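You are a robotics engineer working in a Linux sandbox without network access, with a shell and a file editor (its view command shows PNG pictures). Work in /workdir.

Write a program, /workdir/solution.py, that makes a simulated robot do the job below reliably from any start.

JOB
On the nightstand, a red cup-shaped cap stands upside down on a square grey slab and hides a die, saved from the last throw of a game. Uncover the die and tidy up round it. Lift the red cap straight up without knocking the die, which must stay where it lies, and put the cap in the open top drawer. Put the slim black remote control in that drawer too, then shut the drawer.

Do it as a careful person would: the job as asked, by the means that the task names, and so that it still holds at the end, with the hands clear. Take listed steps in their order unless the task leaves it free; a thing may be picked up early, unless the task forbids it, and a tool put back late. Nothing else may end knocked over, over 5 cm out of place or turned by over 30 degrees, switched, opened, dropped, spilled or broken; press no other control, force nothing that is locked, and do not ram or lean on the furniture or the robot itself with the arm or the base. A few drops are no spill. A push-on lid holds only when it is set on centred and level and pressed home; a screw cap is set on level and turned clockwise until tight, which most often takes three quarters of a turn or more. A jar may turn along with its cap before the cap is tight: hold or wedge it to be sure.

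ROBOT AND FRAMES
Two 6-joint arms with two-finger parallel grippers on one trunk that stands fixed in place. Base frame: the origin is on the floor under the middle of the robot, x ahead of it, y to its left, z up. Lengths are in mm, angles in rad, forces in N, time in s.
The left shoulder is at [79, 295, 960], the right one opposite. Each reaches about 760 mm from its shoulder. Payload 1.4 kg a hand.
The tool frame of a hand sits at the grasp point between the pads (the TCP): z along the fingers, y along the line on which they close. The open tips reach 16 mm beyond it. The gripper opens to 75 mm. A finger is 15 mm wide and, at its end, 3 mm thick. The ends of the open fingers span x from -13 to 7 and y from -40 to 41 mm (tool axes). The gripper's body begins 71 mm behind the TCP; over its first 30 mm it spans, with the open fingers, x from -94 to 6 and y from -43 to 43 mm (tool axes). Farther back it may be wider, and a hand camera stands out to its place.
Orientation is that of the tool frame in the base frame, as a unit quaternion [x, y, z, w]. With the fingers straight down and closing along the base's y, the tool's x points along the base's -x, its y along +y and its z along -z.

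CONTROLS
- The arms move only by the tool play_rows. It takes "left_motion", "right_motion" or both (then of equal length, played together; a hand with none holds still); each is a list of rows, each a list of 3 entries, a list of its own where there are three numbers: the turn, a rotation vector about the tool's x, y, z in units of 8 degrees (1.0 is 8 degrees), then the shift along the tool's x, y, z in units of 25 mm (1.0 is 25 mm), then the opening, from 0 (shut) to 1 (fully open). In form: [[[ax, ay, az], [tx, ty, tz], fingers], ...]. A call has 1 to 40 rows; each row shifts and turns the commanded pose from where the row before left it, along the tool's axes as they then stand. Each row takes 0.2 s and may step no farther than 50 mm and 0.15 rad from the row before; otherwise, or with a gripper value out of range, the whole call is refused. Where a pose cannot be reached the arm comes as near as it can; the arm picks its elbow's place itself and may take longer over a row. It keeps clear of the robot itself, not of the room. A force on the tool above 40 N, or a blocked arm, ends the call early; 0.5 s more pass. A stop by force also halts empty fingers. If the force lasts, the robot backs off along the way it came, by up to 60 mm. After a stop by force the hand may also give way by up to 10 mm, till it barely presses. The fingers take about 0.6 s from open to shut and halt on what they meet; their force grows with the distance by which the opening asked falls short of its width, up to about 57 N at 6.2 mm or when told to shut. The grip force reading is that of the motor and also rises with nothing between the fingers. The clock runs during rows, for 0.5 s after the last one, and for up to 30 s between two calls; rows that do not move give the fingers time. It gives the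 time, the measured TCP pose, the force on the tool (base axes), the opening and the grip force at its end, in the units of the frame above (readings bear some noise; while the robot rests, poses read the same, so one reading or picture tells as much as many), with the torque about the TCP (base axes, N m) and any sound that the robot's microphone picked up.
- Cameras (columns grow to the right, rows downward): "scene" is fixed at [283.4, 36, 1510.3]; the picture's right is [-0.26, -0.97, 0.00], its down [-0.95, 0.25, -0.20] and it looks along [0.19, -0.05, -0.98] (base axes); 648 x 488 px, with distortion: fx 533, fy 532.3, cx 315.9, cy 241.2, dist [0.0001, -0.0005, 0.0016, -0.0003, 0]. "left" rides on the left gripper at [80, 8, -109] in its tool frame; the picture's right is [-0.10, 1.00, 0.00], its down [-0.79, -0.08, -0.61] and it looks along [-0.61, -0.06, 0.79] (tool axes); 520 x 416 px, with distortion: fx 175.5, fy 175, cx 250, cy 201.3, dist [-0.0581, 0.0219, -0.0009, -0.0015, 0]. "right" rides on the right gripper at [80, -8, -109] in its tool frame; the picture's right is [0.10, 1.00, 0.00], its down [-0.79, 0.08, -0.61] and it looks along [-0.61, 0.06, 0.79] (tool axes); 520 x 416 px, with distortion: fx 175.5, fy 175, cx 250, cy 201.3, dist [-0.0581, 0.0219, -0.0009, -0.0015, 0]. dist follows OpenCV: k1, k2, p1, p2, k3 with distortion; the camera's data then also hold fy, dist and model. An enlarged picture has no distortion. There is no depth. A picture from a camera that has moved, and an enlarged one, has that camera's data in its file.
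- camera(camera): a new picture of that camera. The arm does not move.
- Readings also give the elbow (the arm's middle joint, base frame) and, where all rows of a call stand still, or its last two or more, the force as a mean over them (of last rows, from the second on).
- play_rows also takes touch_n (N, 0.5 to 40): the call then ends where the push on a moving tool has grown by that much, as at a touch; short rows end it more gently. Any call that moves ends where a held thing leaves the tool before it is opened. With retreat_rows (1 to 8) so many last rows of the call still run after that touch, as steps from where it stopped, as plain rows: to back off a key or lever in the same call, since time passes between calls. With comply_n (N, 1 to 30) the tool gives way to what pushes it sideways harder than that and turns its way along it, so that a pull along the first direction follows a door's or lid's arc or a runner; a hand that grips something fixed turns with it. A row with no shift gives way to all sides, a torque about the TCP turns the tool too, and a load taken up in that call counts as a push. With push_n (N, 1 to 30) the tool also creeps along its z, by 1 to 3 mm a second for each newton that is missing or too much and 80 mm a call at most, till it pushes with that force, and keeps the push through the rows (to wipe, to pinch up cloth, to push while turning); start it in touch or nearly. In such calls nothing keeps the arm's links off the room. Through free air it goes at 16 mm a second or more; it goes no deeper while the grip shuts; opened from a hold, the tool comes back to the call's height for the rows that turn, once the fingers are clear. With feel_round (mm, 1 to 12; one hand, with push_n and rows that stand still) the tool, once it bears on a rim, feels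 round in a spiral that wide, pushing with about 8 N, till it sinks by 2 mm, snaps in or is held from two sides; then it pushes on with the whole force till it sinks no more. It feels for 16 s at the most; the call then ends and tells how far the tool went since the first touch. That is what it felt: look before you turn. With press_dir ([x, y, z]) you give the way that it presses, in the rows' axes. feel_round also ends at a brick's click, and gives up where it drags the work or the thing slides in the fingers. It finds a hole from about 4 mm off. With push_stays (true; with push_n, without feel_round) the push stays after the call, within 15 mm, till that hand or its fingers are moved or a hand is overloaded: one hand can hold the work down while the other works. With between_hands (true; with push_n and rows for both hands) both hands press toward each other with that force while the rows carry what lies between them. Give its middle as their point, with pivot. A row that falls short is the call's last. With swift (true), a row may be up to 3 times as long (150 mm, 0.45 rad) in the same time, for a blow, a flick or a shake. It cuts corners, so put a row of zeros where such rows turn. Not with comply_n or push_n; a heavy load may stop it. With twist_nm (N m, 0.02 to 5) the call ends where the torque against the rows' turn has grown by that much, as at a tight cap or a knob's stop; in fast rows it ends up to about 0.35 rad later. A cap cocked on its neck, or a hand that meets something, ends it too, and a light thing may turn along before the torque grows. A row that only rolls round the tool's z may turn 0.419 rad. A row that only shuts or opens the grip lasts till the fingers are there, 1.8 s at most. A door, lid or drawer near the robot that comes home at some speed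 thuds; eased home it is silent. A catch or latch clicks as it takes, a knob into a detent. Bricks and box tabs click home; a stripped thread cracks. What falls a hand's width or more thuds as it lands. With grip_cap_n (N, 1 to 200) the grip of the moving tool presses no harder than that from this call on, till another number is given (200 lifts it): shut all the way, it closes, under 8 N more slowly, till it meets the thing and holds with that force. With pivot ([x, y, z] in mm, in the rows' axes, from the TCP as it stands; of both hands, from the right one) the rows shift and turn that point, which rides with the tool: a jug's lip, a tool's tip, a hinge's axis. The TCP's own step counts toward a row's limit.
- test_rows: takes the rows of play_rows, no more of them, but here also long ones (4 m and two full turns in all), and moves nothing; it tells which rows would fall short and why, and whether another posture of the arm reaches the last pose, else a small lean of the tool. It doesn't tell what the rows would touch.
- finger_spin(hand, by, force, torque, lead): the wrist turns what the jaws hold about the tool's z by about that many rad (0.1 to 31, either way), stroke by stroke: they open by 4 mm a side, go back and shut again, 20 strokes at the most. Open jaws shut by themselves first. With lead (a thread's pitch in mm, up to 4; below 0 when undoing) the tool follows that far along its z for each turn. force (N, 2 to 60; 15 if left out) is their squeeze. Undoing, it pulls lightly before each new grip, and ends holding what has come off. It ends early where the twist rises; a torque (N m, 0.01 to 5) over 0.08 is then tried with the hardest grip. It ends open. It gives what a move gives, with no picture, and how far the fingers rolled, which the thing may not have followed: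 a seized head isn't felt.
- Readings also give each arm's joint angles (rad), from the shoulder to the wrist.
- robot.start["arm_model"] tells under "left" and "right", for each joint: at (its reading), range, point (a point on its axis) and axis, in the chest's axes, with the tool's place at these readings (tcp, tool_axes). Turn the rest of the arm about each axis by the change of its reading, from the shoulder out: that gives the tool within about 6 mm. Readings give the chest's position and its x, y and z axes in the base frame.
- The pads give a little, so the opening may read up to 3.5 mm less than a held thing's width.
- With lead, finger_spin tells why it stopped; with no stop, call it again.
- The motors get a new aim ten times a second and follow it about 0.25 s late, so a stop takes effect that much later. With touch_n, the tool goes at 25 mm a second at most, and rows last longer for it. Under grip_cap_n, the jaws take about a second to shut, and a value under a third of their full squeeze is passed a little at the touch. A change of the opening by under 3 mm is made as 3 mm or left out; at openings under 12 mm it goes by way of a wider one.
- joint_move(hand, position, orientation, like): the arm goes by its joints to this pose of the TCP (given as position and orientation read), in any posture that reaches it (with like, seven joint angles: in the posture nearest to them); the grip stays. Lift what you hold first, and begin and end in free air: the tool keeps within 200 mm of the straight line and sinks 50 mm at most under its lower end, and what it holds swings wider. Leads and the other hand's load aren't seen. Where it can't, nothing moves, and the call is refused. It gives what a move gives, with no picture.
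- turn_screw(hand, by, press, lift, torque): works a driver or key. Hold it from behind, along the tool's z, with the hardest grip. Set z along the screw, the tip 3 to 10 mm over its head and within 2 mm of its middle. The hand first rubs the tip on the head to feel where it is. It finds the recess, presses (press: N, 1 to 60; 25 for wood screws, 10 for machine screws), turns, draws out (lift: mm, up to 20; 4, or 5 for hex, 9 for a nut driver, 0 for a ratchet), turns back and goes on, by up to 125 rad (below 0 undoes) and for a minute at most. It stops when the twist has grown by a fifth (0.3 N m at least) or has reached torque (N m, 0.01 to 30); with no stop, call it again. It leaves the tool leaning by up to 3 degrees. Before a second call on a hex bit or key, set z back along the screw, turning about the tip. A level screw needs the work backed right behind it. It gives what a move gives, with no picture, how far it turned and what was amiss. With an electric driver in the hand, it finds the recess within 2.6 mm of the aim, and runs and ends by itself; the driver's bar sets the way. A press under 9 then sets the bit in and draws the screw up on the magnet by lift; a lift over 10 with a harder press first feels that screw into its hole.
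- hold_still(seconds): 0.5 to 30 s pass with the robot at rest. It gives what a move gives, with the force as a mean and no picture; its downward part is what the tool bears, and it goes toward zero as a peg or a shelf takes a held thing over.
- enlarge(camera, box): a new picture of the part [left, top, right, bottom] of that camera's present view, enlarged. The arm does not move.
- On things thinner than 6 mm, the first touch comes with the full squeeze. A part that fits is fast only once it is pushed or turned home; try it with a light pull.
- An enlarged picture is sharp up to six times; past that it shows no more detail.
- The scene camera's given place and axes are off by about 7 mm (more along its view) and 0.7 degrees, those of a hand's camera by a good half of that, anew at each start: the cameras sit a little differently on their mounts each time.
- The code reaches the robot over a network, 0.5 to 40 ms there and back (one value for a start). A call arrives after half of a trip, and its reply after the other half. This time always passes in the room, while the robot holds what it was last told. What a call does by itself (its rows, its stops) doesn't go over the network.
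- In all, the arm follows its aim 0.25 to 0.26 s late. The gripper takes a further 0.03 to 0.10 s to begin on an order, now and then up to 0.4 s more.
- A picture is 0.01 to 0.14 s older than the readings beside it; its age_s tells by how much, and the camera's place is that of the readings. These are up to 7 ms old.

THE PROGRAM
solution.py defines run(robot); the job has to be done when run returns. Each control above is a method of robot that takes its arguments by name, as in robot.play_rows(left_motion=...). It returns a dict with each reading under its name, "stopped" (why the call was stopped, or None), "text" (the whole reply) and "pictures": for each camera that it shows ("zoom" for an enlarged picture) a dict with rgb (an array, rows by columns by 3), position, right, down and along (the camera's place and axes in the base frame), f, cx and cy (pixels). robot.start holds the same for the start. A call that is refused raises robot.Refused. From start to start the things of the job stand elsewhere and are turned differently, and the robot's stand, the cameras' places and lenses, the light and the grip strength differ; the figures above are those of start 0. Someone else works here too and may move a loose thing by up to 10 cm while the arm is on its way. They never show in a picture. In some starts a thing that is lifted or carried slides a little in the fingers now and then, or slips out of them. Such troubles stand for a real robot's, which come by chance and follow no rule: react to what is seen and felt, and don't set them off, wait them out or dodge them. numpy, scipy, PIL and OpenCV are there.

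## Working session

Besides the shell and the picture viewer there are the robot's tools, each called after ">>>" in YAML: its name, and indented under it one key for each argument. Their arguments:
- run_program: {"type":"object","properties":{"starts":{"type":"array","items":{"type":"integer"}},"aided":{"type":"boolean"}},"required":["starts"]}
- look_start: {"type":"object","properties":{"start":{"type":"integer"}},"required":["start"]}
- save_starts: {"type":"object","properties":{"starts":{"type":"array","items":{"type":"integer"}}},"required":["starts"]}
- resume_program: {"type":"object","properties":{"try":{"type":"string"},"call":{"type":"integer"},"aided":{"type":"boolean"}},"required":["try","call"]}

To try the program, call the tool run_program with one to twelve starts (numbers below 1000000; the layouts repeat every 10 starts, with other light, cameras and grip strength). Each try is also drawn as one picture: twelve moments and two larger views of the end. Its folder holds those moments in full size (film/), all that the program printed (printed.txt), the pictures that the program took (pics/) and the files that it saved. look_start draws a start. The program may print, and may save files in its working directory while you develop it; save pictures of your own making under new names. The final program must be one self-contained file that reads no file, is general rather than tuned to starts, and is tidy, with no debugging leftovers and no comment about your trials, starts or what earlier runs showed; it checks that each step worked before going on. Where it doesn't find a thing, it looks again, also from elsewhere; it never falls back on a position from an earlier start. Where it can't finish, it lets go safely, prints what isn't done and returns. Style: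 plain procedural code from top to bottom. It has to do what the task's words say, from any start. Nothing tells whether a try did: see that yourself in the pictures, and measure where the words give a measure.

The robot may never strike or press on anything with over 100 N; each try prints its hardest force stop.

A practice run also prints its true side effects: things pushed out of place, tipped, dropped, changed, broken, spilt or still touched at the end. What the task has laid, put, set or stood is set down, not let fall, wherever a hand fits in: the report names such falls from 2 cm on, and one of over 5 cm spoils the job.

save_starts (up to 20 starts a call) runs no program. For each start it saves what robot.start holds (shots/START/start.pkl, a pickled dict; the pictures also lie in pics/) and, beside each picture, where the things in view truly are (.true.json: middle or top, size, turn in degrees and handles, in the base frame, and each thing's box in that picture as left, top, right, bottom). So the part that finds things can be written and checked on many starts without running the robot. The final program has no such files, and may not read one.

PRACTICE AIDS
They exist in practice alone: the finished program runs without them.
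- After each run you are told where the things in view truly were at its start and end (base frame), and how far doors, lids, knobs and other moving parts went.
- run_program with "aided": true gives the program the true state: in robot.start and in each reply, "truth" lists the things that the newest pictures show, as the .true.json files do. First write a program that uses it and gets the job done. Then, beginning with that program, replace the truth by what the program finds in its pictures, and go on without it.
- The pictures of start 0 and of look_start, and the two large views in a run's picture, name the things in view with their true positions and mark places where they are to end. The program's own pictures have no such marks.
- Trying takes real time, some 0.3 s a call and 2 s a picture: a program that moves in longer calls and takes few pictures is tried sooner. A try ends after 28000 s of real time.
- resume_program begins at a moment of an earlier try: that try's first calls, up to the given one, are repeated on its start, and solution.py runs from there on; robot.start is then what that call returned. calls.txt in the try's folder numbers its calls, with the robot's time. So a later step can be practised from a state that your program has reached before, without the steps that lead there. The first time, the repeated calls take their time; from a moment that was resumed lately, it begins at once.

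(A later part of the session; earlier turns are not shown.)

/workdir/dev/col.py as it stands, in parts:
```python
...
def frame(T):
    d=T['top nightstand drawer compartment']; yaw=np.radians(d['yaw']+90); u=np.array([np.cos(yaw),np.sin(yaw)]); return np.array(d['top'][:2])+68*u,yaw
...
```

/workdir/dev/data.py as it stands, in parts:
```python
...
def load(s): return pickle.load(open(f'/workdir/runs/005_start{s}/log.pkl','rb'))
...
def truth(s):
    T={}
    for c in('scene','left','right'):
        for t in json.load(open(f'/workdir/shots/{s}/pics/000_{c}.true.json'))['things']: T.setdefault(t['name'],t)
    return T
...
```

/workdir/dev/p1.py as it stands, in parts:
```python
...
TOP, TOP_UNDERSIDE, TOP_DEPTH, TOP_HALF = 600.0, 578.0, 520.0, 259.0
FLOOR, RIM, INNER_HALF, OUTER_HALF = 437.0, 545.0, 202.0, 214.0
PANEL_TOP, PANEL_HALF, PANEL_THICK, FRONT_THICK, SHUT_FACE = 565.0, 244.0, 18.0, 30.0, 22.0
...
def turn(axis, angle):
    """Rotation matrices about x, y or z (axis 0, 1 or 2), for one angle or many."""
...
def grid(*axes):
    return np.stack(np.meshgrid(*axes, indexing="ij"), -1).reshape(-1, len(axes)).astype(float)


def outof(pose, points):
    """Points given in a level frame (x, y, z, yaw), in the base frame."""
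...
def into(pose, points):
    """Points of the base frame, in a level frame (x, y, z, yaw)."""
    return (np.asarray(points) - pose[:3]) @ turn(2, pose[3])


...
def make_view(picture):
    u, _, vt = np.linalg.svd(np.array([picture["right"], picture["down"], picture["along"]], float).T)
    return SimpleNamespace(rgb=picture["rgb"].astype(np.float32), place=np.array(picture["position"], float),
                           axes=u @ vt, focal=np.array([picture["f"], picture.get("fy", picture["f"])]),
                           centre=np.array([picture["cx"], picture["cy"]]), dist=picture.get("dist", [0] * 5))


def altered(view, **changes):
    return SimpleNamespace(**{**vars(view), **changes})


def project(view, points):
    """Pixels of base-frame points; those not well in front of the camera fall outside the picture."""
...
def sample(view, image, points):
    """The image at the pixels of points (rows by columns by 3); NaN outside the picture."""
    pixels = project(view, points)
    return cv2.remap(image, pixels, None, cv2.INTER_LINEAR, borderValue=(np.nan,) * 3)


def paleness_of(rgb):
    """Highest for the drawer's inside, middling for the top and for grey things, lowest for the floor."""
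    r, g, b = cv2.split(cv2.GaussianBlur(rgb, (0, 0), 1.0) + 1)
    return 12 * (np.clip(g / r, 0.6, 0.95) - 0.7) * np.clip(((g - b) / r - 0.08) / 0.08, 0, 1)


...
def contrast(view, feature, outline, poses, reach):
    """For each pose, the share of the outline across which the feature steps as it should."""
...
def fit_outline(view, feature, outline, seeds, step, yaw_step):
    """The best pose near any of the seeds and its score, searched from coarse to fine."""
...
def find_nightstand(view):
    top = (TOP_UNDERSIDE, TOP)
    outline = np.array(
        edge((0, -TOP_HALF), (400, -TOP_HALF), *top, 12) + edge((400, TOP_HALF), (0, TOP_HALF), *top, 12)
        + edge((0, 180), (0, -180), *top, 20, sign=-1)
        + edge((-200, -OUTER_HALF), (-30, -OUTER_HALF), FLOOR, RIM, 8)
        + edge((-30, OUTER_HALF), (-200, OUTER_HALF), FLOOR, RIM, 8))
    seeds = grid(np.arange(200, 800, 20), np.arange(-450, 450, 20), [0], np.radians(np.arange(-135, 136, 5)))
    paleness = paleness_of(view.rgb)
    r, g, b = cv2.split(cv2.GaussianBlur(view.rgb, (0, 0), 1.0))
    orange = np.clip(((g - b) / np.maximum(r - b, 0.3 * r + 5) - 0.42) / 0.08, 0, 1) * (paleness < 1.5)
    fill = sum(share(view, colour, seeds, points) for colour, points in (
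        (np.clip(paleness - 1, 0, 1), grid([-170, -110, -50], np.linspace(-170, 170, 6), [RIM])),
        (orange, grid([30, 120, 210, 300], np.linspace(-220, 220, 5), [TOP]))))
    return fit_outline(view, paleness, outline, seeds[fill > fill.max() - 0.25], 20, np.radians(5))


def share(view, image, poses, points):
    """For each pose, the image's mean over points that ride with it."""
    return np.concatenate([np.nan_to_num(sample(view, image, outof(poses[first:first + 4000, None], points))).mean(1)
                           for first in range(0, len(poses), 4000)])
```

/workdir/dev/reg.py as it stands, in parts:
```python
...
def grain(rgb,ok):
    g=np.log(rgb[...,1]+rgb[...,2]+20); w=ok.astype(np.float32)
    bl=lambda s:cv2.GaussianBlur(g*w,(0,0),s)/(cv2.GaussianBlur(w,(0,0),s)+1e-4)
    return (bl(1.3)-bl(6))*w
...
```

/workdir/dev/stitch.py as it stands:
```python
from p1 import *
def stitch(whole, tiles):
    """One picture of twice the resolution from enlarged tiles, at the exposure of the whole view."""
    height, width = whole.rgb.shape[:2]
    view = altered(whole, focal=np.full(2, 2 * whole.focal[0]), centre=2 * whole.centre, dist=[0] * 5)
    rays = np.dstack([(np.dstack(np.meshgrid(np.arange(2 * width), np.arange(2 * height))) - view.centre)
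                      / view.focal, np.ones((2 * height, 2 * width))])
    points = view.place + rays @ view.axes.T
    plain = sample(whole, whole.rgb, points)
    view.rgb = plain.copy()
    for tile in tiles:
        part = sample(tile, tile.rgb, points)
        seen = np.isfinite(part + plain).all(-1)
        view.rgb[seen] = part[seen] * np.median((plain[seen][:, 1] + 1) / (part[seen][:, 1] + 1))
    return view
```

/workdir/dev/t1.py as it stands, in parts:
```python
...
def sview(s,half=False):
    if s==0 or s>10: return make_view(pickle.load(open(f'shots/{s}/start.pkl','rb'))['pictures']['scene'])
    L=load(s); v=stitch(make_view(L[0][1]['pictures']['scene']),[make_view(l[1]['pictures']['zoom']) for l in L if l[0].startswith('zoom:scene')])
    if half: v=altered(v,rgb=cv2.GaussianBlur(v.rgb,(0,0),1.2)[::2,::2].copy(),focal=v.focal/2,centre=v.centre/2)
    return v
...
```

```bash
cd /workdir/dev; cat > t4.py <<'E'
from t1 import *
for s in (5,8,9,15,18,19,25,28,29,35,38,39,6,16,26,36,11,14,37):
    view=sview(s,True); T=truth(s); o,yaw=frame(T); tr=np.r_[o,0,yaw]; fl=np.r_[outof(tr,[-228,0,0]),yaw+np.pi]
    paleness = paleness_of(view.rgb)
    r, g, b = cv2.split(cv2.GaussianBlur(view.rgb, (0, 0), 1.0))
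    hue=(g - b) / np.maximum(r - b, 0.3 * r + 5)
    orange = np.clip((hue - 0.42) / 0.08, 0, 1) * (paleness < 1.5)
    P=grid([30, 120, 210, 300], np.linspace(-220, 220, 5), [TOP]); S=np.array([tr,fl])
    print(s,share(view,orange,S,P),[np.nanpercentile(sample(view,hue,outof(p,P)[None]),[25,50,75]) for p in S],[np.isnan(sample(view,hue,outof(p,P)[None])).mean() for p in S], share(view,np.clip(paleness - 1, 0, 1),S,grid([-170, -110, -50], np.linspace(-170, 170, 6), [RIM])))
E
python3 t4.py 2>&1 | sed 's/array//g;s/np.float64//g'
```

```text
5 [0.63 0.16] [([0.48, 0.51, 0.51]), ([0.44, 0.44, 0.46])] [(0.15), (0.55)] [0.39 0.44]
8 [0.83 0.07] [([0.5 , 0.51, 0.52]), ([0.41, 0.42, 0.44])] [(0.0), (0.4)] [0.59 0.58]
9 [0.8  0.39] [([0.51, 0.53, 0.53]), ([0.45, 0.5 , 0.52])] [(0.0), (0.4)] [0.79 0.7 ]
15 [0.55 0.4 ] [([0.49, 0.56, 0.58]), ([0.48, 0.5 , 0.52])] [(0.1), (0.55)] [0.78 0.83]
18 [0.65 0.06] [([0.35, 0.49, 0.51]), ([0.4 , 0.43, 0.43])] [(0.0), (0.5)] [0.85 0.85]
19 [0.59 0.01] [([0.38, 0.48, 0.49]), ([0.41, 0.41, 0.42])] [(0.0), (0.5)] [0.48 0.47]
25 [0.73 0.15] [([0.42, 0.52, 0.52]), ([0.42, 0.44, 0.46])] [(0.0), (0.5)] [0.71 0.69]
28 [0.7  0.51] [([0.41, 0.54, 0.55]), ([0.43, 0.46, 0.49])] [(0.0), (0.0)] [0.87 0.85]
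29 [0.7  0.44] [([0.36, 0.57, 0.58]), ([0.48, 0.51, 0.52])] [(0.0), (0.5)] [0.83 0.79]
35 [0.55 0.09] [([0.44, 0.48, 0.49]), ([0.42, 0.43, 0.44])] [(0.0), (0.45)] [0.28 0.23]
38 [0.8  0.25] [([0.5 , 0.52, 0.53]), ([0.45, 0.46, 0.46])] [(0.0), (0.5)] [0.76 0.85]
39 [0.75 0.28] [([0.53, 0.55, 0.56]), ([0.45, 0.46, 0.5 ])] [(0.0), (0.5)] [0.87 0.79]
6 [0.77 0.01] [([0.48, 0.5 , 0.51]), ([-0.01,  0.33,  0.38])] [(0.0), (0.0)] [0.67 0.73]
16 [0.82 0.03] [([0.49, 0.51, 0.53]), ([0.02, 0.37, 0.42])] [(0.0), (0.5)] [0.59 0.53]
26 [0.86 0.05] [([0.53, 0.54, 0.55]), ([-0.04,  0.4 ,  0.42])] [(0.0), (0.55)] [0.73 0.67]
36 [0.75 0.01] [([0.42, 0.53, 0.54]), ([-0.06,  0.19,  0.39])] [(0.0), (0.0)] [0.6  0.64]
11 [0.8  0.06] [([0.52, 0.53, 0.54]), ([0.39, 0.42, 0.44])] [(0.0), (0.6)] [0.66 0.7 ]
14 [0.66 0.02] [([0.11, 0.5 , 0.51]), ([-0.09, -0.06,  0.36])] [(0.0), (0.2)] [0.55 0.6 ]
37 [0.48 0.04] [([0.34, 0.48, 0.51]), ([0.05, 0.1 , 0.36])] [(0.2), (0.2)] [0.26 0.31]
```

```bash
cd /workdir/dev; python3 - <<'E'
s=open('p1.py').read()
s=s.replace("    return fit_outline(view, paleness, outline, seeds[fill > fill.max() - 0.25], 20, np.radians(5))",
"""    near = (np.abs(seeds - seeds[fill.argmax()]) <= [100, 100, 0, 0.45]).all(1)
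    return fit_outline(view, paleness, outline, seeds[near], 20, np.radians(5))""")
s+='''

# ---------------------------------------------------------------- where a hand's camera is

def bare_wood(rgb):
    r, g, b = cv2.split(cv2.GaussianBlur(np.nan_to_num(rgb), (0, 0), 1.0) + 1)
    wood = (g > 0.55 * r) & (g - b > 0.1 * r) & (r > 70)
    return cv2.morphologyEx(wood.astype(np.uint8), cv2.MORPH_CLOSE, np.ones((9, 9))) > 0


def top_points(stand, height):
    """The top, millimetre by millimetre, as an image of points."""
    rows, columns = np.arange(TOP_DEPTH), np.arange(-TOP_HALF, TOP_HALF)
    return outof(stand, grid(rows, columns, [height])).reshape(len(rows), len(columns), 3)


def grain_of(view, points):
    """The top's grain as this view shows it, and where it shows it."""
    rgb = sample(view, view.rgb, points)
    blur = ((points - view.place) ** 2).sum(-1) / (view.place[2] - TOP) / view.focal[0]
    seen = cv2.erode((bare_wood(rgb) & (blur < 6)).astype(np.float32), np.ones((9, 9)), borderValue=0)
    light = np.log(np.nan_to_num(rgb[..., 1] + rgb[..., 2]) + 20) * seen
    fine, broad = (cv2.GaussianBlur(light, (0, 0), s) / (cv2.GaussianBlur(seen, (0, 0), s) + 1e-4) for s in (1.3, 6))
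    return (fine - broad) * seen, seen


def match_patches(chart, grain, seen, half, span):
    """Patches of a view's grain found in the chart: their pixel, their shift and its certainty."""
    known = np.pad(chart.grain, span)
    matches = []
    for i, j in itertools.product(*(range(half, size - half, half) for size in grain.shape)):
        patch = np.s_[i - half:i + half + 1, j - half:j + half + 1]
        if (seen[patch] * chart.seen[patch]).mean() < 0.55:
            continue
        fit = cv2.matchTemplate(known[i - half:i + half + 2 * span + 1, j - half:j + half + 2 * span + 1],
                                grain[patch], cv2.TM_CCORR_NORMED)
        a, b = np.unravel_index(fit.argmax(), fit.shape)
        if not 0.45 < fit[a, b] < 1 or min(a, b) == 0 or max(a, b) == 2 * span:
            continue
        n = fit[a - 1:a + 2, b - 1:b + 2].astype(float)
        mixed = (n[0, 2] + n[2, 0] - n[0, 0] - n[2, 2]) / 4
        bend = np.array([[2 * n[1, 1] - n[0, 1] - n[2, 1], mixed], [mixed, 2 * n[1, 1] - n[1, 0] - n[1, 2]]])
        if np.linalg.eigvalsh(bend)[0] > 1e-4:
            peak = np.clip(np.linalg.solve(bend, [n[2, 1] - n[0, 1], n[1, 2] - n[1, 0]]) / 2, -1, 1)
            matches.append(((i, j), peak + [a - span, b - span], np.linalg.cholesky(4 * bend / (1.05 - n[1, 1])).T))
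    return [np.array(column) for column in zip(*matches)]


def shifted(view, change):
    return altered(view, place=view.place + change[:3],
                   axes=Rotation.from_rotvec(change[3:]).as_matrix() @ view.axes)


def locate(chart, view, spans):
    """The view with its place corrected by the grain of the top, or None if they don't match."""
    points = top_points(chart.stand, TOP)
    change = np.zeros(6)
    for span in spans:
        guess = shifted(view, change)
        matches = match_patches(chart, *grain_of(guess, points), 35 if span > 10 else 20, span)
        if not matches or len(matches[0]) < 5:
            return None
        pixels, shifts, certainty = matches
        rays = (points[tuple(pixels.T)] - guess.place) @ guess.axes
        marks = pixels + shifts - [0, TOP_HALF]

        def misses(change):
            moved = shifted(view, change)
            ahead = rays @ moved.axes.T
            hits = into(chart.stand, moved.place + ahead * (TOP - moved.place[2]) / ahead[:, 2:])
            return np.einsum("nij,nj->ni", certainty, hits[:, :2] - marks)

        for slack in (8, 4, 2, 1) if span > 10 else (1, 0.5):
            change = least_squares(lambda x: np.r_[misses(x).ravel(), x[:3] / 30, x[3:] / 0.15], change,
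                                   loss="cauchy", f_scale=slack, x_scale=[1, 1, 1, 0.005, 0.005, 0.005]).x
    good = (np.linalg.norm(misses(change), axis=1) < 0.7).sum()
    locate.info = (int(good), len(pixels), change)
    return shifted(view, change) if good >= max(10, 0.6 * len(pixels)) else None
'''
open('p1.py','w').write(s)
E
cat > t5.py <<'E'
from t1 import *
def chart_of(s,k=1.3):
    v=sview(s); st,_=find_nightstand(sview(s,True))
    px=v.focal[0]/np.linalg.norm(v.place-outof(st,[200,0,600])); q=min(1,1/(k*px))
    A=np.array([[q,0,0],[0,q,0.]]); rgb=cv2.GaussianBlur(v.rgb,(0,0),0.6*np.sqrt(1/q**2-1)+.01)
    v=altered(v,rgb=cv2.warpAffine(rgb,A,(int(rgb.shape[1]*q),int(rgb.shape[0]*q))),focal=v.focal*q,centre=v.centre*q)
    g,seen=grain_of(v,top_points(st,TOP)); return SimpleNamespace(stand=st,grain=g,seen=seen,view=v)
def shots(s):
    last=None; R={}
    for l in load(s):
        if l[0]=='jm': last=l[1]
        if l[0].startswith('cam:'):
            h=l[0].split(':')[1]; yield h,last,make_view(l[1]['pictures'][h])
if __name__=='__main__':
  for s in range(1,11):
    ch=chart_of(s); out=''
    for i,(h,r,v) in enumerate(shots(s)):
        locate.info=(0,0,np.zeros(6)); w=locate(ch,v,(40,20,8,3)); g,n,x=locate.info
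        out+='%s%s %3d/%3d %s %s |'%(h[0],'+' if w else '-',g,n,x[:3].round().astype(int),np.degrees(x[3:]).round(1))
        if i%3==2: print(s,out); out=''
E
time python3 t5.py
```

```text
1 l+  10/ 14 [ -3  -7 -28] [ 1.8  0.2 -0.4] |l+  79/104 [ 6 -8  1] [2.3 2.8 1.5] |l+  98/119 [ 5 -6 -2] [2.  3.4 1.8] |
1 r-   0/  0 [0 0 0] [0. 0. 0.] |r+  98/117 [ 5 -1 -6] [-0.1 -2.5  0.4] |r+ 104/125 [ 7 -4 -3] [-0.3 -2.2  0. ] |
2 l-   0/  0 [0 0 0] [0. 0. 0.] |l+  44/ 69 [0 1 5] [1.9 0.4 0. ] |l+  62/ 88 [-1  5  0] [1.7 0.2 0.2] |
2 r-  13/ 25 [20  4 40] [ 0.6  3.3 -0.4] |r+  55/ 75 [ 4 -2 -2] [-0.  -0.   0.6] |r-  36/ 73 [ 6 -3 -5] [-0.7 -0.2 -0.1] |
3 l-   0/  0 [0 0 0] [0. 0. 0.] |l+  67/100 [ 7 -5 -7] [ 1.5 -1.  -4.5] |l+ 102/124 [ 8 -3 -6] [ 2.2 -1.4 -3.8] |
3 r-   0/  0 [0 0 0] [0. 0. 0.] |r+ 106/129 [-7  4 -5] [ 0.8  0.  -7. ] |r-  35/ 71 [-5  7 -4] [ 1.2  1.  -7.6] |
4 l+  19/ 28 [20 21  4] [ 0.6  0.1 -2.2] |l+  70/ 87 [-1  5  9] [ 2.1 -1.8 -0.6] |l+  83/113 [0 7 4] [ 1.7 -1.7 -0.1] |
4 r-  12/ 36 [11 56 53] [-5.1  1.7 -2.7] |r+ 110/127 [-4  8 -1] [ 0.9 -2.9 -0.2] |r+  54/ 85 [-1  5 -2] [ 0.8 -2.8 -0.6] |
5 l+  91/137 [-15  11  -2] [-0.5 -2.  -1.6] |l+ 133/211 [-11  10   0] [-0.4 -1.3 -1.7] |l+  91/130 [-11  13   1] [ 0.  -1.3 -1.7] |
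5 r+  33/ 38 [-9  6  8] [-0.5 -0.   2.1] |r+ 101/123 [-9  4  3] [-1.5 -0.5  1.9] |r+ 101/121 [-9  1  1] [-1.8 -0.6  1.5] |
6 l+  71/ 97 [-13 -13 -14] [-0.3 -4.1  1.1] |l+ 159/213 [-11 -17  -8] [-1.8 -3.   1. ] |l+ 149/198 [ -9 -16  -4] [-1.8 -2.8  0.9] |
6 r+  35/ 37 [ -3 -10   0] [ 0.7  2.2 -0. ] |r+  97/136 [-10  -9  -2] [-1.7  2.1 -0.3] |r+ 110/149 [ -9 -13  -4] [-1.8  2.3 -0.1] |
7 l-   0/  0 [0 0 0] [0. 0. 0.] |l+  83/104 [ 5 -3 -6] [ 1.2 -2.8  2.8] |l+  79/112 [ 7 -3 -2] [ 0.4 -2.2  3.4] |
7 r+  43/ 47 [ 7  7 -1] [-1.5 -1.   2. ] |r+  93/115 [10  6 -4] [-1.4 -2.1  1.8] |r+  51/ 68 [11  5 -1] [-1.6 -1.9  0.9] |
8 l+ 120/150 [-4 13 11] [-0.2  4.9 -1.2] |l+ 181/261 [-8 16  8] [ 2.6  4.7 -0.9] |l+ 133/166 [-9 18  3] [ 2.7  4.8 -0.7] |
8 r+  46/ 55 [-20  -4   1] [ 0.5 -1.4  2.8] |r+ 117/146 [-16   0   2] [-0.5 -1.5  2.7] |r+ 133/175 [-14  -3   2] [-1.2 -1.7  2.2] |
9 l+ 107/156 [ 2  1 -6] [ 1.1 -2.1 -2.2] |l+ 167/228 [ 5 -1 -3] [ 1.  -2.1 -2. ] |l+ 127/164 [ 6  0 -3] [ 1.3 -2.2 -1.4] |
9 r+  31/ 40 [22 -9 12] [-0.3  3.6 -1.2] |r+ 102/123 [12 -9  0] [-1.7  2.9 -1.9] |r+ 140/168 [ 13 -12  -2] [-1.7  3.1 -1.9] |
10 l-   0/  0 [0 0 0] [0. 0. 0.] |l+  60/ 79 [ 4 16 11] [ 0.2 -0.   2.5] |l+  64/ 92 [ 6 19  9] [-0.3  0.9  2.5] |
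10 r-   0/  0 [0 0 0] [0. 0. 0.] |r+ 119/138 [-4 27 -5] [ 4.6 -1.7 -4.5] |r+  68/ 89 [-2 25 -2] [ 5.6 -0.8 -3.5] |
real	0m29.710s
user	0m28.790s
sys	0m1.882s
```

```bash
cd /workdir/dev; cat > t6.py <<'E'
from t5 import *
def toolview(r,h,v):
    p=np.array(r[h+'_position']); R=Rotation.from_quat(r[h+'_orientation']).as_matrix()
    return altered(v,place=(v.place-p)@R,axes=R.T@v.axes)
if __name__=='__main__':
    acc={}
    for s in range(40):
        r=pickle.load(open(f'shots/{s}/start.pkl','rb'))
        for h in('left','right'):
            v=toolview(r,h,make_view(r['pictures'][h])); acc.setdefault(h,[]).append(v)
    ims=[]
    for h in acc:
        print(h,np.mean([v.place for v in acc[h]],0),np.std([v.place for v in acc[h]],0),np.std([v.centre for v in acc[h]],0),np.std([v.focal for v in acc[h]],0),acc[h][3].dist)
        for im,v in((np.median([v.rgb for v in acc[h]],0),acc[h][0]),(acc[h][5].rgb,acc[h][5])):
            k=5; x0,y0=165,160; im=cv2.resize(im[y0:y0+100,x0:x0+180,::-1].astype(np.uint8),None,fx=k,fy=k,interpolation=cv2.INTER_CUBIC)
            def dots(P,col):
                for p in project(v,np.array(P,float)): cv2.circle(im,tuple(((p-[x0,y0]+.5)*k-.5).round().astype(int)),1,col,-1)
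            for sg in(1,-1):
                dots([(7,sg*37.5,z) for z in range(16,-40,-2)],(0,255,0))
                dots([(7,sg*(40.5+.31*(16-z)),z) for z in range(16,-40,-2)],(0,0,255))
                dots([(np.interp(z,[-35,6,16],[-45,-13,-3]),sg*37.5,z) for z in range(16,-34,-2)],(255,255,0))
            ims.append(im)
    cv2.imwrite('a.png',np.vstack([np.hstack(ims[:2]),np.hstack(ims[2:])]))
E
python3 t6.py
```

```text
left [  80.09    7.74 -109.94] [0.85 0.82 0.45] [0. 0.] [0. 0.] [-0.06  0.02 -0.   -0.    0.  ]
right [  79.95   -7.79 -109.95] [1.01 1.11 0.11] [0. 0.] [0. 0.] [-0.06  0.02 -0.   -0.    0.  ]
```

View /workdir/dev/a.png

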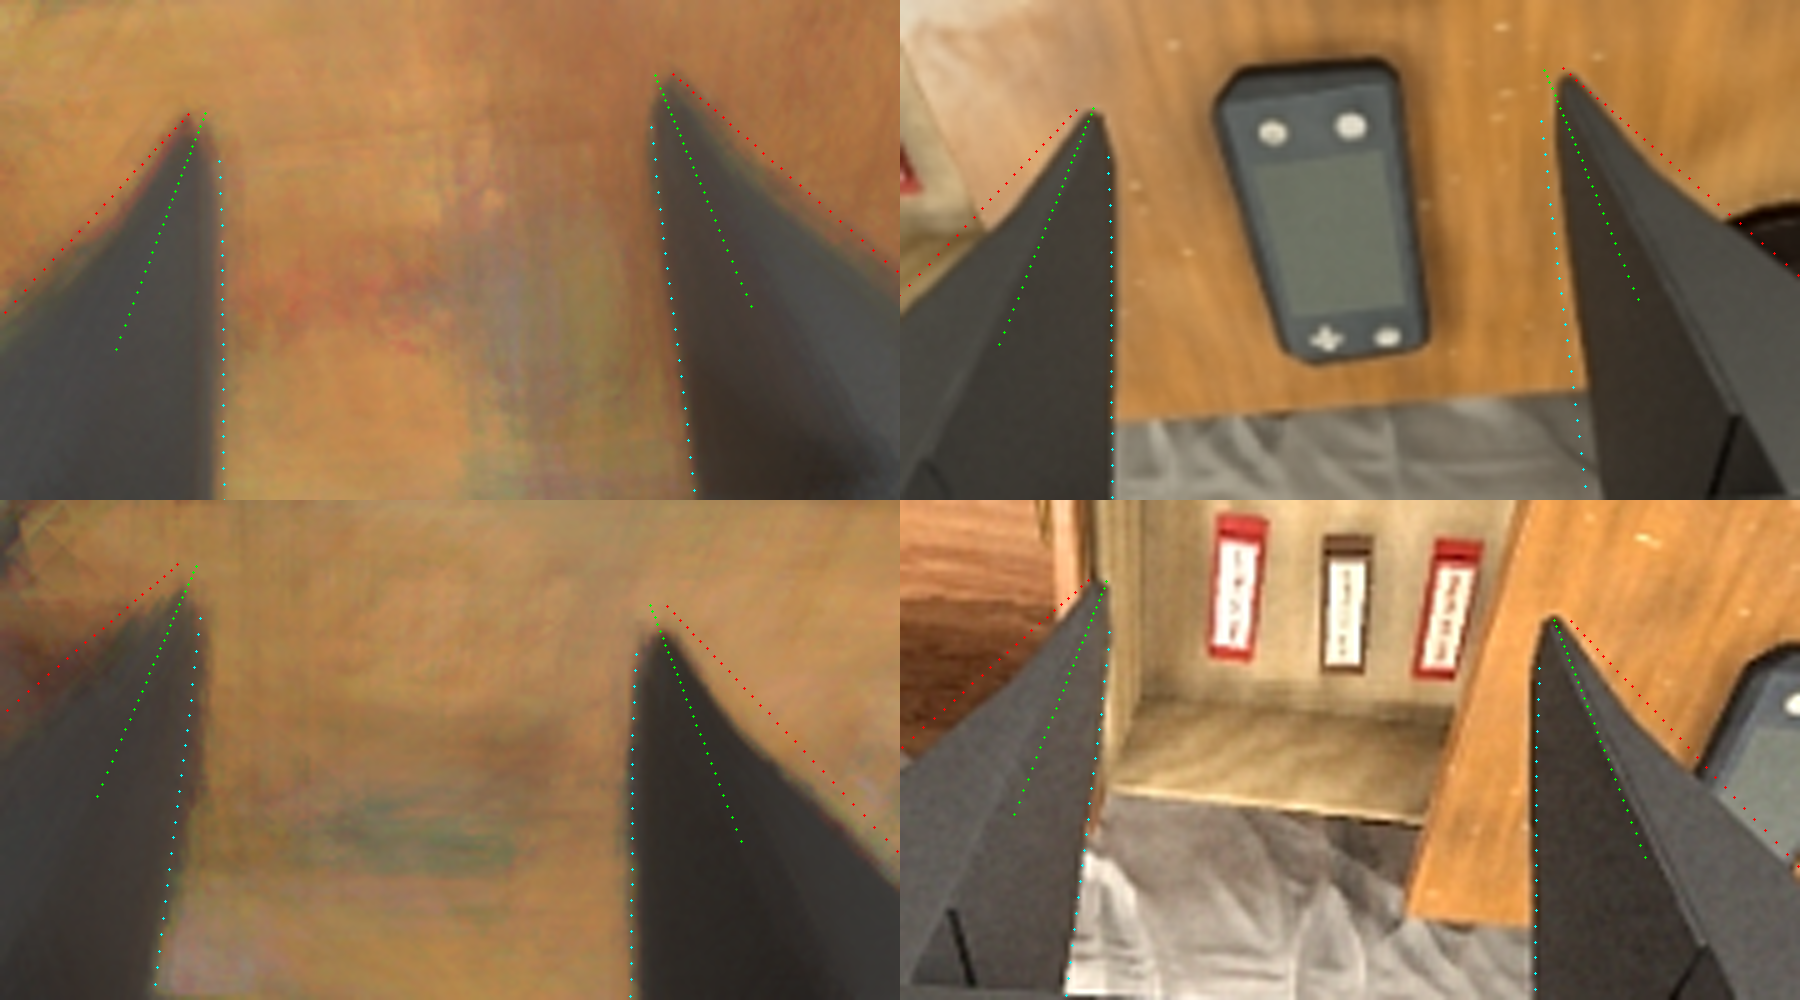

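```bash
cd /workdir/dev; cat > t7.py <<'E'
from t6 import *
acc={}
for s in range(40):
    r=pickle.load(open(f'shots/{s}/start.pkl','rb'))
    for h in('left','right'): acc.setdefault(h,[]).append(toolview(r,h,make_view(r['pictures'][h])))
def dark(rgb):
    return -np.log(rgb[...,0]+15)
for h in acc:
    v=altered(acc[h][0],place=np.mean([v.place for v in acc[h]],0),axes=np.mean([v.axes for v in acc[h]],0))
    im=np.median([w.rgb[...,0] for w in acc[h]],0).astype(np.float32)
    for sg in(1,-1):
        o=[];n=[]
        for z in(14,11,8,4,0,-5,-10,-15,-20,-25):
            ys=np.arange(38,62,.1); p=sample(v,im,grid([7],sg*ys,[z])[None])[0]; lo=np.min(p[:40]); hi=np.median(p[-40:]); k=np.argmax(p>(lo+hi)/2); o.append(ys[k]-37.5)
            xs=np.arange(4,-60,-.1); p=sample(v,im,grid(xs,[sg*37.5],[z])[None])[0]; lo=np.min(p); hi=np.median(p[-40:]); k=p.argmin(); k+=np.argmax(p[k:]>(lo+hi)/2); n.append(xs[k])
        print(h,sg,np.round(o,1),np.round(n,1))
E
python3 t7.py
```

```text
left 1 [ 0.5  5.3  5.5  5.6  6.6  7.2  8.5  9.5 10.  11.9] [-13.4 -14.3 -13.5 -16.2 -20.4 -25.1 -26.  -28.5 -32.5 -31.5]
left -1 [ 0.5  4.   4.2  4.2  4.5  5.4  6.3  7.9 12.6 14.2] [-11.6 -12.1 -12.4 -13.8 -17.6 -24.9 -27.6 -29.7 -31.  -34.8]
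right 1 [ 4.5  3.5  3.   3.   3.6  4.2  5.   6.3  8.6 11.4] [-10.7 -12.7 -18.7 -23.7 -26.  -28.2 -28.1 -32.7 -35.3 -38.1]
right -1 [ 0.5  0.5  0.5  5.   8.1  9.8  9.7 13.3 13.1 14.1] [-13.  -13.  -26.5 -32.4 -29.8 -32.4 -35.1 -35.4 -31.1 -20.2]
```

```bash
cd /workdir/dev; cat > t7.py <<'E'
from t6 import *
V=[]
for s in range(40):
    r=pickle.load(open(f'shots/{s}/start.pkl','rb'))
    for h in('left','right'): V.append(toolview(r,h,make_view(r['pictures'][h])))
Z=np.array([12,8,4,0,-5,-10,-15,-20,-25.])
T=np.array([3,3.5,4,4.7,5.6,6.6,8,10,12.]); B=np.interp(Z,[-35,6,16],[-45,-13,-3])
def outl(T,B,w=75): return np.array([r for sg in(1,-1) for z,t,b in zip(Z,T,B) for r in([7,sg*(w/2+t),0,sg,z,z,1],[b,sg*w/2,0,-sg,z,z,1])])
def dark(rgb): return -2*np.log(rgb[...,0]+15)
def fit(vs,O):
    best=np.zeros(4)
    for step,reach in((2,2.5),(.5,1.5),(.15,1.2)):
        a=np.arange(-4,5)*step; S=best+grid(a,a,a,[0]); sc=sum(contrast(v,dark(v.rgb),O,S,reach) for v in vs)/len(vs); best=S[(sc-2e-4*(S**2).sum(1)).argmax()]
    return best,sc.max()
if __name__=='__main__':
  for it in range(6):
    F=[fit([v],outl(T,B)) for v in V]; X=np.array([f[0] for f in F]); sc=np.array([f[1] for f in F]); m=X.mean(0)
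    print(m,X.std(0),sc.mean(),X[::2].mean(0),X[1::2].mean(0)); X=X-m*[1,0,1,0]
    D=[dark(v.rgb) for v in V]
    for i in range(len(Z)):
        for arr,k in((T,0),(B,1)):
            base=arr[i]; ds=np.arange(-10,11)*(.15 if k==0 else .5); res=[]
            for d in ds:
                arr[i]=base+d; O=outl(T,B).reshape(2,len(Z),2,7)[:,i,k]; res.append(sum(contrast(v,dk,O,x[None],1.0)[0] for v,dk,x in zip(V,D,X)))
            arr[i]=base+ds[np.argmax(res)]
    print(T,B)
  for s in range(1,11):
    S=list(shots(s))
    for j in(0,3): print(s,[fit([toolview(r,h,v)],outl(T,B))[0][:3].round(1).tolist() for h,r,v in S[j:j+3]])
E
python3 t7.py
```

```text
[ 0.14 -0.29 -2.39  0.  ] [3.72 2.84 3.69 0.  ] 0.7411115419920205 [ 0.25  0.04 -2.65  0.  ] [ 0.02 -0.62 -2.14  0.  ]
[ 2.55  2.9   3.55  4.25  5.15  6.    7.25  9.25 11.4 ] [ -5.5   -9.5  -13.06 -17.68 -19.59 -23.99 -26.89 -29.79 -32.7 ]
[ 0.33 -0.38 -1.33  0.  ] [3.77 2.87 3.9  0.  ] 0.7419847494654594 [ 0.35  0.03 -1.34  0.  ] [ 0.3  -0.79 -1.32  0.  ]
[ 2.55  3.05  3.7   4.4   5.3   6.15  7.25  9.4  11.4 ] [ -5.    -9.   -12.56 -17.18 -20.09 -23.49 -26.39 -29.79 -33.2 ]
[ 0.21 -0.38 -1.08  0.  ] [3.81 2.89 3.95 0.  ] 0.7424545098535044 [ 0.23  0.02 -1.17  0.  ] [ 0.18 -0.77 -0.99  0.  ]
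[ 2.55  2.9   3.7   4.4   5.3   6.15  7.4   9.4  11.4 ] [ -5.    -9.5  -12.06 -16.68 -20.09 -23.49 -26.89 -29.79 -33.2 ]
[ 0.19 -0.39 -1.01  0.  ] [3.8  2.89 3.86 0.  ] 0.7439409045362882 [ 0.21  0.01 -1.11  0.  ] [ 0.16 -0.78 -0.92  0.  ]
[ 2.55  3.05  3.7   4.4   5.3   6.15  7.4   9.4  11.55] [ -5.   -10.   -12.06 -16.68 -20.09 -23.49 -26.39 -29.79 -33.2 ]
[ 0.16 -0.38 -1.07  0.  ] [3.79 2.88 3.95 0.  ] 0.7438786523552732 [ 0.2   0.02 -1.13  0.  ] [ 0.13 -0.78 -1.01  0.  ]
[ 2.55  3.05  3.7   4.4   5.15  6.15  7.4   9.4  11.55] [ -5.   -10.   -12.06 -16.68 -20.09 -23.49 -26.39 -29.79 -32.7 ]
[ 0.14 -0.38 -0.98  0.  ] [3.8  2.88 3.87 0.  ] 0.7442486714181695 [ 0.18  0.02 -1.08  0.  ] [ 0.1  -0.77 -0.87  0.  ]
[ 2.55  3.05  3.7   4.4   5.3   6.15  7.4   9.4  11.55] [ -5.   -10.   -12.06 -16.68 -20.09 -23.49 -26.39 -29.79 -33.2 ]
1 [[-5.6, -0.4, 1.6], [-6.0, -2.2, 2.6], [-5.0, -1.0, -1.9]]
1 [[2.8, -1.4, -5.4], [2.6, -1.5, -0.8], [0.7, -0.5, -3.9]]
2 [[-0.8, 1.5, 0.6], [-2.0, 0.8, 4.2], [-1.2, 1.2, 0.4]]
2 [[-0.8, 5.5, -3.4], [-5.0, 6.4, 0.3], [-4.8, 6.6, 2.0]]
3 [[4.3, -5.0, -8.0], [3.5, -5.6, -6.5], [3.8, -5.4, -6.5]]
3 [[9.0, -0.2, -7.4], [7.8, 0.6, -6.0], [6.7, 0.2, -6.9]]
4 [[-2.2, 2.2, 2.6], [-2.0, 0.6, 5.4], [-1.8, 1.5, -1.9]]
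4 [[-2.2, -0.2, -1.6], [-2.6, 0.2, 2.1], [-5.3, -0.5, 0.6]]
5 [[0.6, 1.4, 1.0], [1.7, 1.0, -2.9], [-0.1, 0.7, -3.4]]
5 [[-0.5, -0.3, 4.6], [-1.0, 0.6, 5.4], [-2.4, 0.8, 2.6]]
6 [[5.8, 3.0, -6.7], [4.8, 2.1, -6.4], [4.8, 2.4, -4.8]]
6 [[1.0, -3.4, -3.4], [1.9, -4.0, -5.4], [-0.2, -2.6, -1.8]]
7 [[1.0, -0.6, -3.4], [0.8, -1.4, -6.0], [-0.6, -0.6, -2.4]]
7 [[0.6, 0.6, -5.9], [-1.4, 0.5, -1.4], [-1.8, 0.6, -3.4]]
8 [[-2.2, -3.5, 0.6], [-1.4, -4.3, 0.6], [-2.8, -4.0, 0.6]]
8 [[-0.5, -0.8, 2.2], [-0.5, -0.4, 0.2], [-1.8, 0.0, 2.0]]
9 [[-3.2, -3.2, -4.0], [-3.6, -3.8, -5.9], [-4.2, -3.6, -2.9]]
9 [[2.6, 1.0, -2.8], [2.8, -0.2, -5.3], [2.4, 0.8, -7.9]]
10 [[0.8, -0.6, 2.6], [0.4, -2.2, 5.6], [-0.7, -2.0, 3.4]]
10 [[2.4, -1.0, -5.6], [1.8, -2.0, -5.4], [1.5, -2.8, -4.2]]
```

```bash
cd /workdir/dev; cat > p2.py <<'E'


# ---------------------------------------------------------------- the arms

SIDES = {"left": 1, "right": -1}
SHOULDER = np.array([60.0, 300.0, 960.0])
UPPER_ARM, FOREARM, FOREARM_OFFSET, WRIST_LINK = 264.0, 245.0, 60.0, 74.0
WRIST_TO_TCP = np.array([44.0, 0.0, 166.3])
JOINT_LOW = np.array([-2.5, -1.536, 0.035, -1.536, -1.536, -2.059])
JOINT_HIGH = np.array([2.5, 2.059, 3.054, 1.536, 1.536, 2.059])
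BODY = np.array([[-160, 160, -450, 450, 775, 880], [-90, 90, -90, 90, 0, 775]], float)


def tool_axes(heading, tilt, roll=0.0):
    """Fingers down, closing across the heading, then leant so that they point along it by tilt."""
    return turn(2, heading) @ turn(1, np.pi - tilt) @ turn(0, roll)


def links(side, q):
    """Elbow, end of the forearm, wrist motor, TCP and the tool's axes at joint angles q."""
    axes = turn(2, q[..., 0])
    shoulder = SHOULDER * [1, side, 1] + 20 * axes[..., 0]
    axes = axes @ turn(1, q[..., 1])
    elbow = shoulder + UPPER_ARM * axes[..., 2]
    axes = axes @ turn(1, q[..., 2])
    forearm = elbow + axes @ [-FOREARM_OFFSET, 0, FOREARM]
    axes = axes @ turn(1, q[..., 3])
    wrist = forearm + WRIST_LINK * axes[..., 2]
    tool = axes @ turn(0, q[..., 4]) @ turn(2, q[..., 5])
    return elbow, forearm, wrist - 75 * axes[..., 0], wrist + tool @ WRIST_TO_TCP, tool


def joint_angles(side, place, axes):
    """Joint angles for a tool pose, and by how many mm the arm could stretch farther."""
    wrist = place - axes @ WRIST_TO_TCP - SHOULDER * [1, side, 1]
    swing = np.arctan2(wrist[..., 1], wrist[..., 0])
    M = turn(2, -swing) @ axes
    pitch = np.arctan2(M[..., 0, 2], M[..., 2, 2]) % (2 * np.pi)
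    out = np.hypot(wrist[..., 0], wrist[..., 1]) - 20 - WRIST_LINK * np.sin(pitch)
    up = wrist[..., 2] - WRIST_LINK * np.cos(pitch)
    span, lower = np.hypot(out, up), np.hypot(FOREARM, FOREARM_OFFSET)
    bend = np.arccos(np.clip((span ** 2 - UPPER_ARM ** 2 - lower ** 2) / (2 * UPPER_ARM * lower), -1, 1))
    lift = np.arctan2(out, up) - np.arctan2(lower * np.sin(bend), UPPER_ARM + lower * np.cos(bend))
    elbow = bend + np.arctan2(FOREARM_OFFSET, FOREARM)
    q = np.stack([swing, lift, elbow, pitch - lift - elbow, -np.arcsin(np.clip(M[..., 1, 2], -1, 1)),
                  np.arctan2(M[..., 1, 0], M[..., 1, 1])], -1)
    return q, UPPER_ARM + lower - span


def solve(arm, place, axes):
    """Joint readings at which the tool truly has this pose, and the room (mm) left to the arm's limits."""
    q, stretch = joint_angles(arm.side, place - arm.shift, axes)
    q = q - arm.offsets
    return q, np.minimum(stretch, 150 * np.minimum(q - JOINT_LOW, JOINT_HIGH - q).min(-1))


def true_pose(arm, q):
    place, axes = links(arm.side, q + arm.offsets)[3:]
    return place + arm.shift, axes


# ---------------------------------------------------------------- room round the hand

FINGER_BALLS = np.array([[5, 1.5, 14, 2], [-4, 1.5, 11, 2], [4, 2.5, 0, 3], [-14, 2.5, 0, 3], [2, 5, -20, 5],
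                         [-25, 5, -20, 5], [-3, 13, -50, 13], [-40, 13, -50, 13], [-78, 13, -64, 13]])
HAND_BALLS = np.array([[x, y, -86, 18] for x in (-78, -44, -10) for y in (-28, 28)]
                      + [[-44, 0, -120, 31], [-44, 0, -166, 35], [86, 0, -117, 22], [45, 0, -125, 12]], float)


def arm_balls(arm, q, opening):
    """Balls (centres, radii) that cover the fingers, the hand and the forearm; the fingers come first."""
    elbow, forearm, motor, place, axes = links(arm.side, q + arm.offsets)
    finger = FINGER_BALLS + [0, opening / 2, 0, 0]
    balls = np.vstack([finger, finger * [1, -1, 1, 1], HAND_BALLS])
    centres = np.concatenate([place[..., None, :] + balls[:, :3] @ np.swapaxes(axes, -1, -2), np.stack(
        [motor, forearm, 0.7 * forearm + 0.3 * elbow, 0.4 * forearm + 0.6 * elbow], -2)], -2)
    return (centres + arm.shift).astype(np.float32), np.r_[balls[:, 3], 38, 52, 40, 40]


def box_distance(boxes, points):
    """Distance to the nearest of some boxes, each given as from and to along x, y and z."""
    squares = [sum(np.maximum(np.maximum(box[2 * k] - points[..., k], points[..., k] - box[2 * k + 1]), 0) ** 2
                   for k in range(3)) for box in np.asarray(boxes, np.float32)]
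    return np.sqrt(np.min(squares, 0))


def drawer_boxes(opening):
    face = SHUT_FACE - opening
    return [[face, face + PANEL_THICK, -PANEL_HALF, PANEL_HALF, 0, PANEL_TOP],
            [face, face + FRONT_THICK, -OUTER_HALF, OUTER_HALF, 0, RIM],
            [face, SHUT_FACE, INNER_HALF, OUTER_HALF, 0, RIM], [face, SHUT_FACE, -OUTER_HALF, -INNER_HALF, 0, RIM]]


def layer_distance(layer, points):
    """Distance of points in the nightstand's frame from a layer of things that stand on it."""
    cells = np.clip(((points[..., :2] - PLAN_CORNER) / PLAN_CELL + 0.5).astype(int), 0, PLAN_SIZE - 1)
    return np.hypot(layer.distance[cells[..., 0], cells[..., 1]], np.maximum(points[..., 2] - layer.top, 0))


def room_round(world, arm, q, opening, boxes):
    """The least gap (mm) between the arm and the robot's body, the boxes and the things that stand about."""
    centres, radii = arm_balls(arm, q, opening)
    body = np.vstack([BODY, [150, 420, -arm.side * 320 - 70, -arm.side * 320 + 70, 880, 1300]])
    gaps = box_distance(body, centres[..., -8:, :] - arm.shift) - radii[-8:]
    local = into(world.stand, centres).astype(np.float32)
    near = np.min([box_distance(boxes + SURROUNDINGS, local)]
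                  + [layer_distance(layer, local) for layer in world.layers], 0) - radii
    top = box_distance([[0, TOP_DEPTH, -TOP_HALF, TOP_HALF, TOP_UNDERSIDE, TOP]], local) - radii
    fingers = np.arange(len(radii)) < 2 * len(FINGER_BALLS)
    near = np.minimum(near, np.where(fingers & (local[..., 2] > TOP), np.inf, top))
    return np.minimum(gaps.min(-1), (near * np.where(fingers & (local[..., 2] > TOP), 2, 1)).min(-1))


# ---------------------------------------------------------------- what stands about

PLAN_CORNER, PLAN_CELL, PLAN_SIZE = np.array([-400.0, -500.0]), 2.0, 500
PLAN = (PLAN_CORNER + PLAN_CELL * grid(range(PLAN_SIZE), range(PLAN_SIZE))).reshape(PLAN_SIZE, PLAN_SIZE, 2)
SURROUNDINGS = [[TOP_DEPTH, 900, -900, 900, 0, 2000], [-900, 900, -900, -TOP_HALF - 70, 0, 700]]


def make_layer(mask, top):
    return SimpleNamespace(mask=mask, top=top,
                           distance=PLAN_CELL * cv2.distanceTransform((~mask).astype(np.uint8), cv2.DIST_L2, 5))


def plan_view(world, view, height):
    return sample(view, view.rgb, outof(world.stand, np.dstack([PLAN, np.full(PLAN.shape[:2], height)])))


def morph(mask, operation, size):
    disc = cv2.getStructuringElement(cv2.MORPH_ELLIPSE, (size, size))
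    return cv2.morphologyEx(mask.astype(np.uint8), operation, disc) > 0


def footprint(world, thing, pose, margin):
    """The cells of the plan that a thing covers, widened by a margin."""
    rim = thing.outline[:, :2] + margin * thing.outline[:, 2:4]
    corners = into(world.stand, outof(pose, np.c_[rim, np.zeros(len(rim))]))[:, :2]
    cells = np.round((corners - PLAN_CORNER) / PLAN_CELL).astype(np.int32)[:, ::-1]
    return cv2.fillConvexPoly(np.zeros(PLAN.shape[:2], np.uint8), cv2.convexHull(cells), 1) > 0


def things_on_top(world, view):
    """Where something other than bare wood shows, at the top's height and a little above it."""
    covered = (PLAN[..., 0] > 8) & (PLAN[..., 0] < TOP_DEPTH - 8) & (np.abs(PLAN[..., 1]) < TOP_HALF - 8)
    for height in (TOP + 2, TOP + 14):
        r, g, b = cv2.split(plan_view(world, view, height))
        covered &= ~((g - b > 0.12 * r) & (r - b > 0.2 * r) & (r > 70))
    return morph(morph(covered, cv2.MORPH_OPEN, 5), cv2.MORPH_CLOSE, 5)


def things_in_drawer(world, view):
    """Where packets and where coins lie on the drawer's floor."""
    inside = ((PLAN[..., 0] > SHUT_FACE - world.opening + FRONT_THICK + 5) & (PLAN[..., 0] < 0)
              & (np.abs(PLAN[..., 1]) < INNER_HALF - 5))
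    r, g, b = cv2.split(plan_view(world, view, FLOOR + 8))
    birch = np.nanmedian((b / r)[inside])
    other = inside & ((b / r > birch + 0.12) | (g / r < 0.74) & (g - b < 0.17 * r))
    other = morph(morph(other, cv2.MORPH_CLOSE, 3), cv2.MORPH_OPEN, 3)
    red = other & (g / r < 0.74)
    _, labels = cv2.connectedComponents(other.astype(np.uint8))
    packets = (np.bincount(labels[red], minlength=labels.max() + 1) > 25)[labels] & other
    return morph(packets, cv2.MORPH_CLOSE, 9), other & ~packets
E
cat > t8.py <<'E'
exec(open('p1.py').read()+open('p2.py').read())
import sys
from t1 import sview
ims=[]
for s in (1,2,3,4,5,6,7,8,9,10,15,27):
    v=sview(s,True); w=SimpleNamespace(stand=find_nightstand(v)[0],opening=270)
    top=things_on_top(w,sview(s)); pk,co=things_in_drawer(w,v)
    im=np.nan_to_num(np.where(PLAN[...,:1]>0,plan_view(w,v,TOP),plan_view(w,v,FLOOR+8))).astype(np.uint8)[...,::-1].copy()
    for m,c in((top,(255,0,0)),(pk,(0,255,0)),(co,(255,0,255))): cv2.drawContours(im,cv2.findContours(m.astype(np.uint8),cv2.RETR_LIST,cv2.CHAIN_APPROX_NONE)[0],-1,c,1)
    ims.append(cv2.resize(im[70:470,110:390][::-1,::-1],None,fx=1.15,fy=1.15))
cv2.imwrite('a.png',np.vstack([np.hstack(ims[:6]),np.hstack(ims[6:])]))
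E
python3 t8.py
```

```text
(no output)
```

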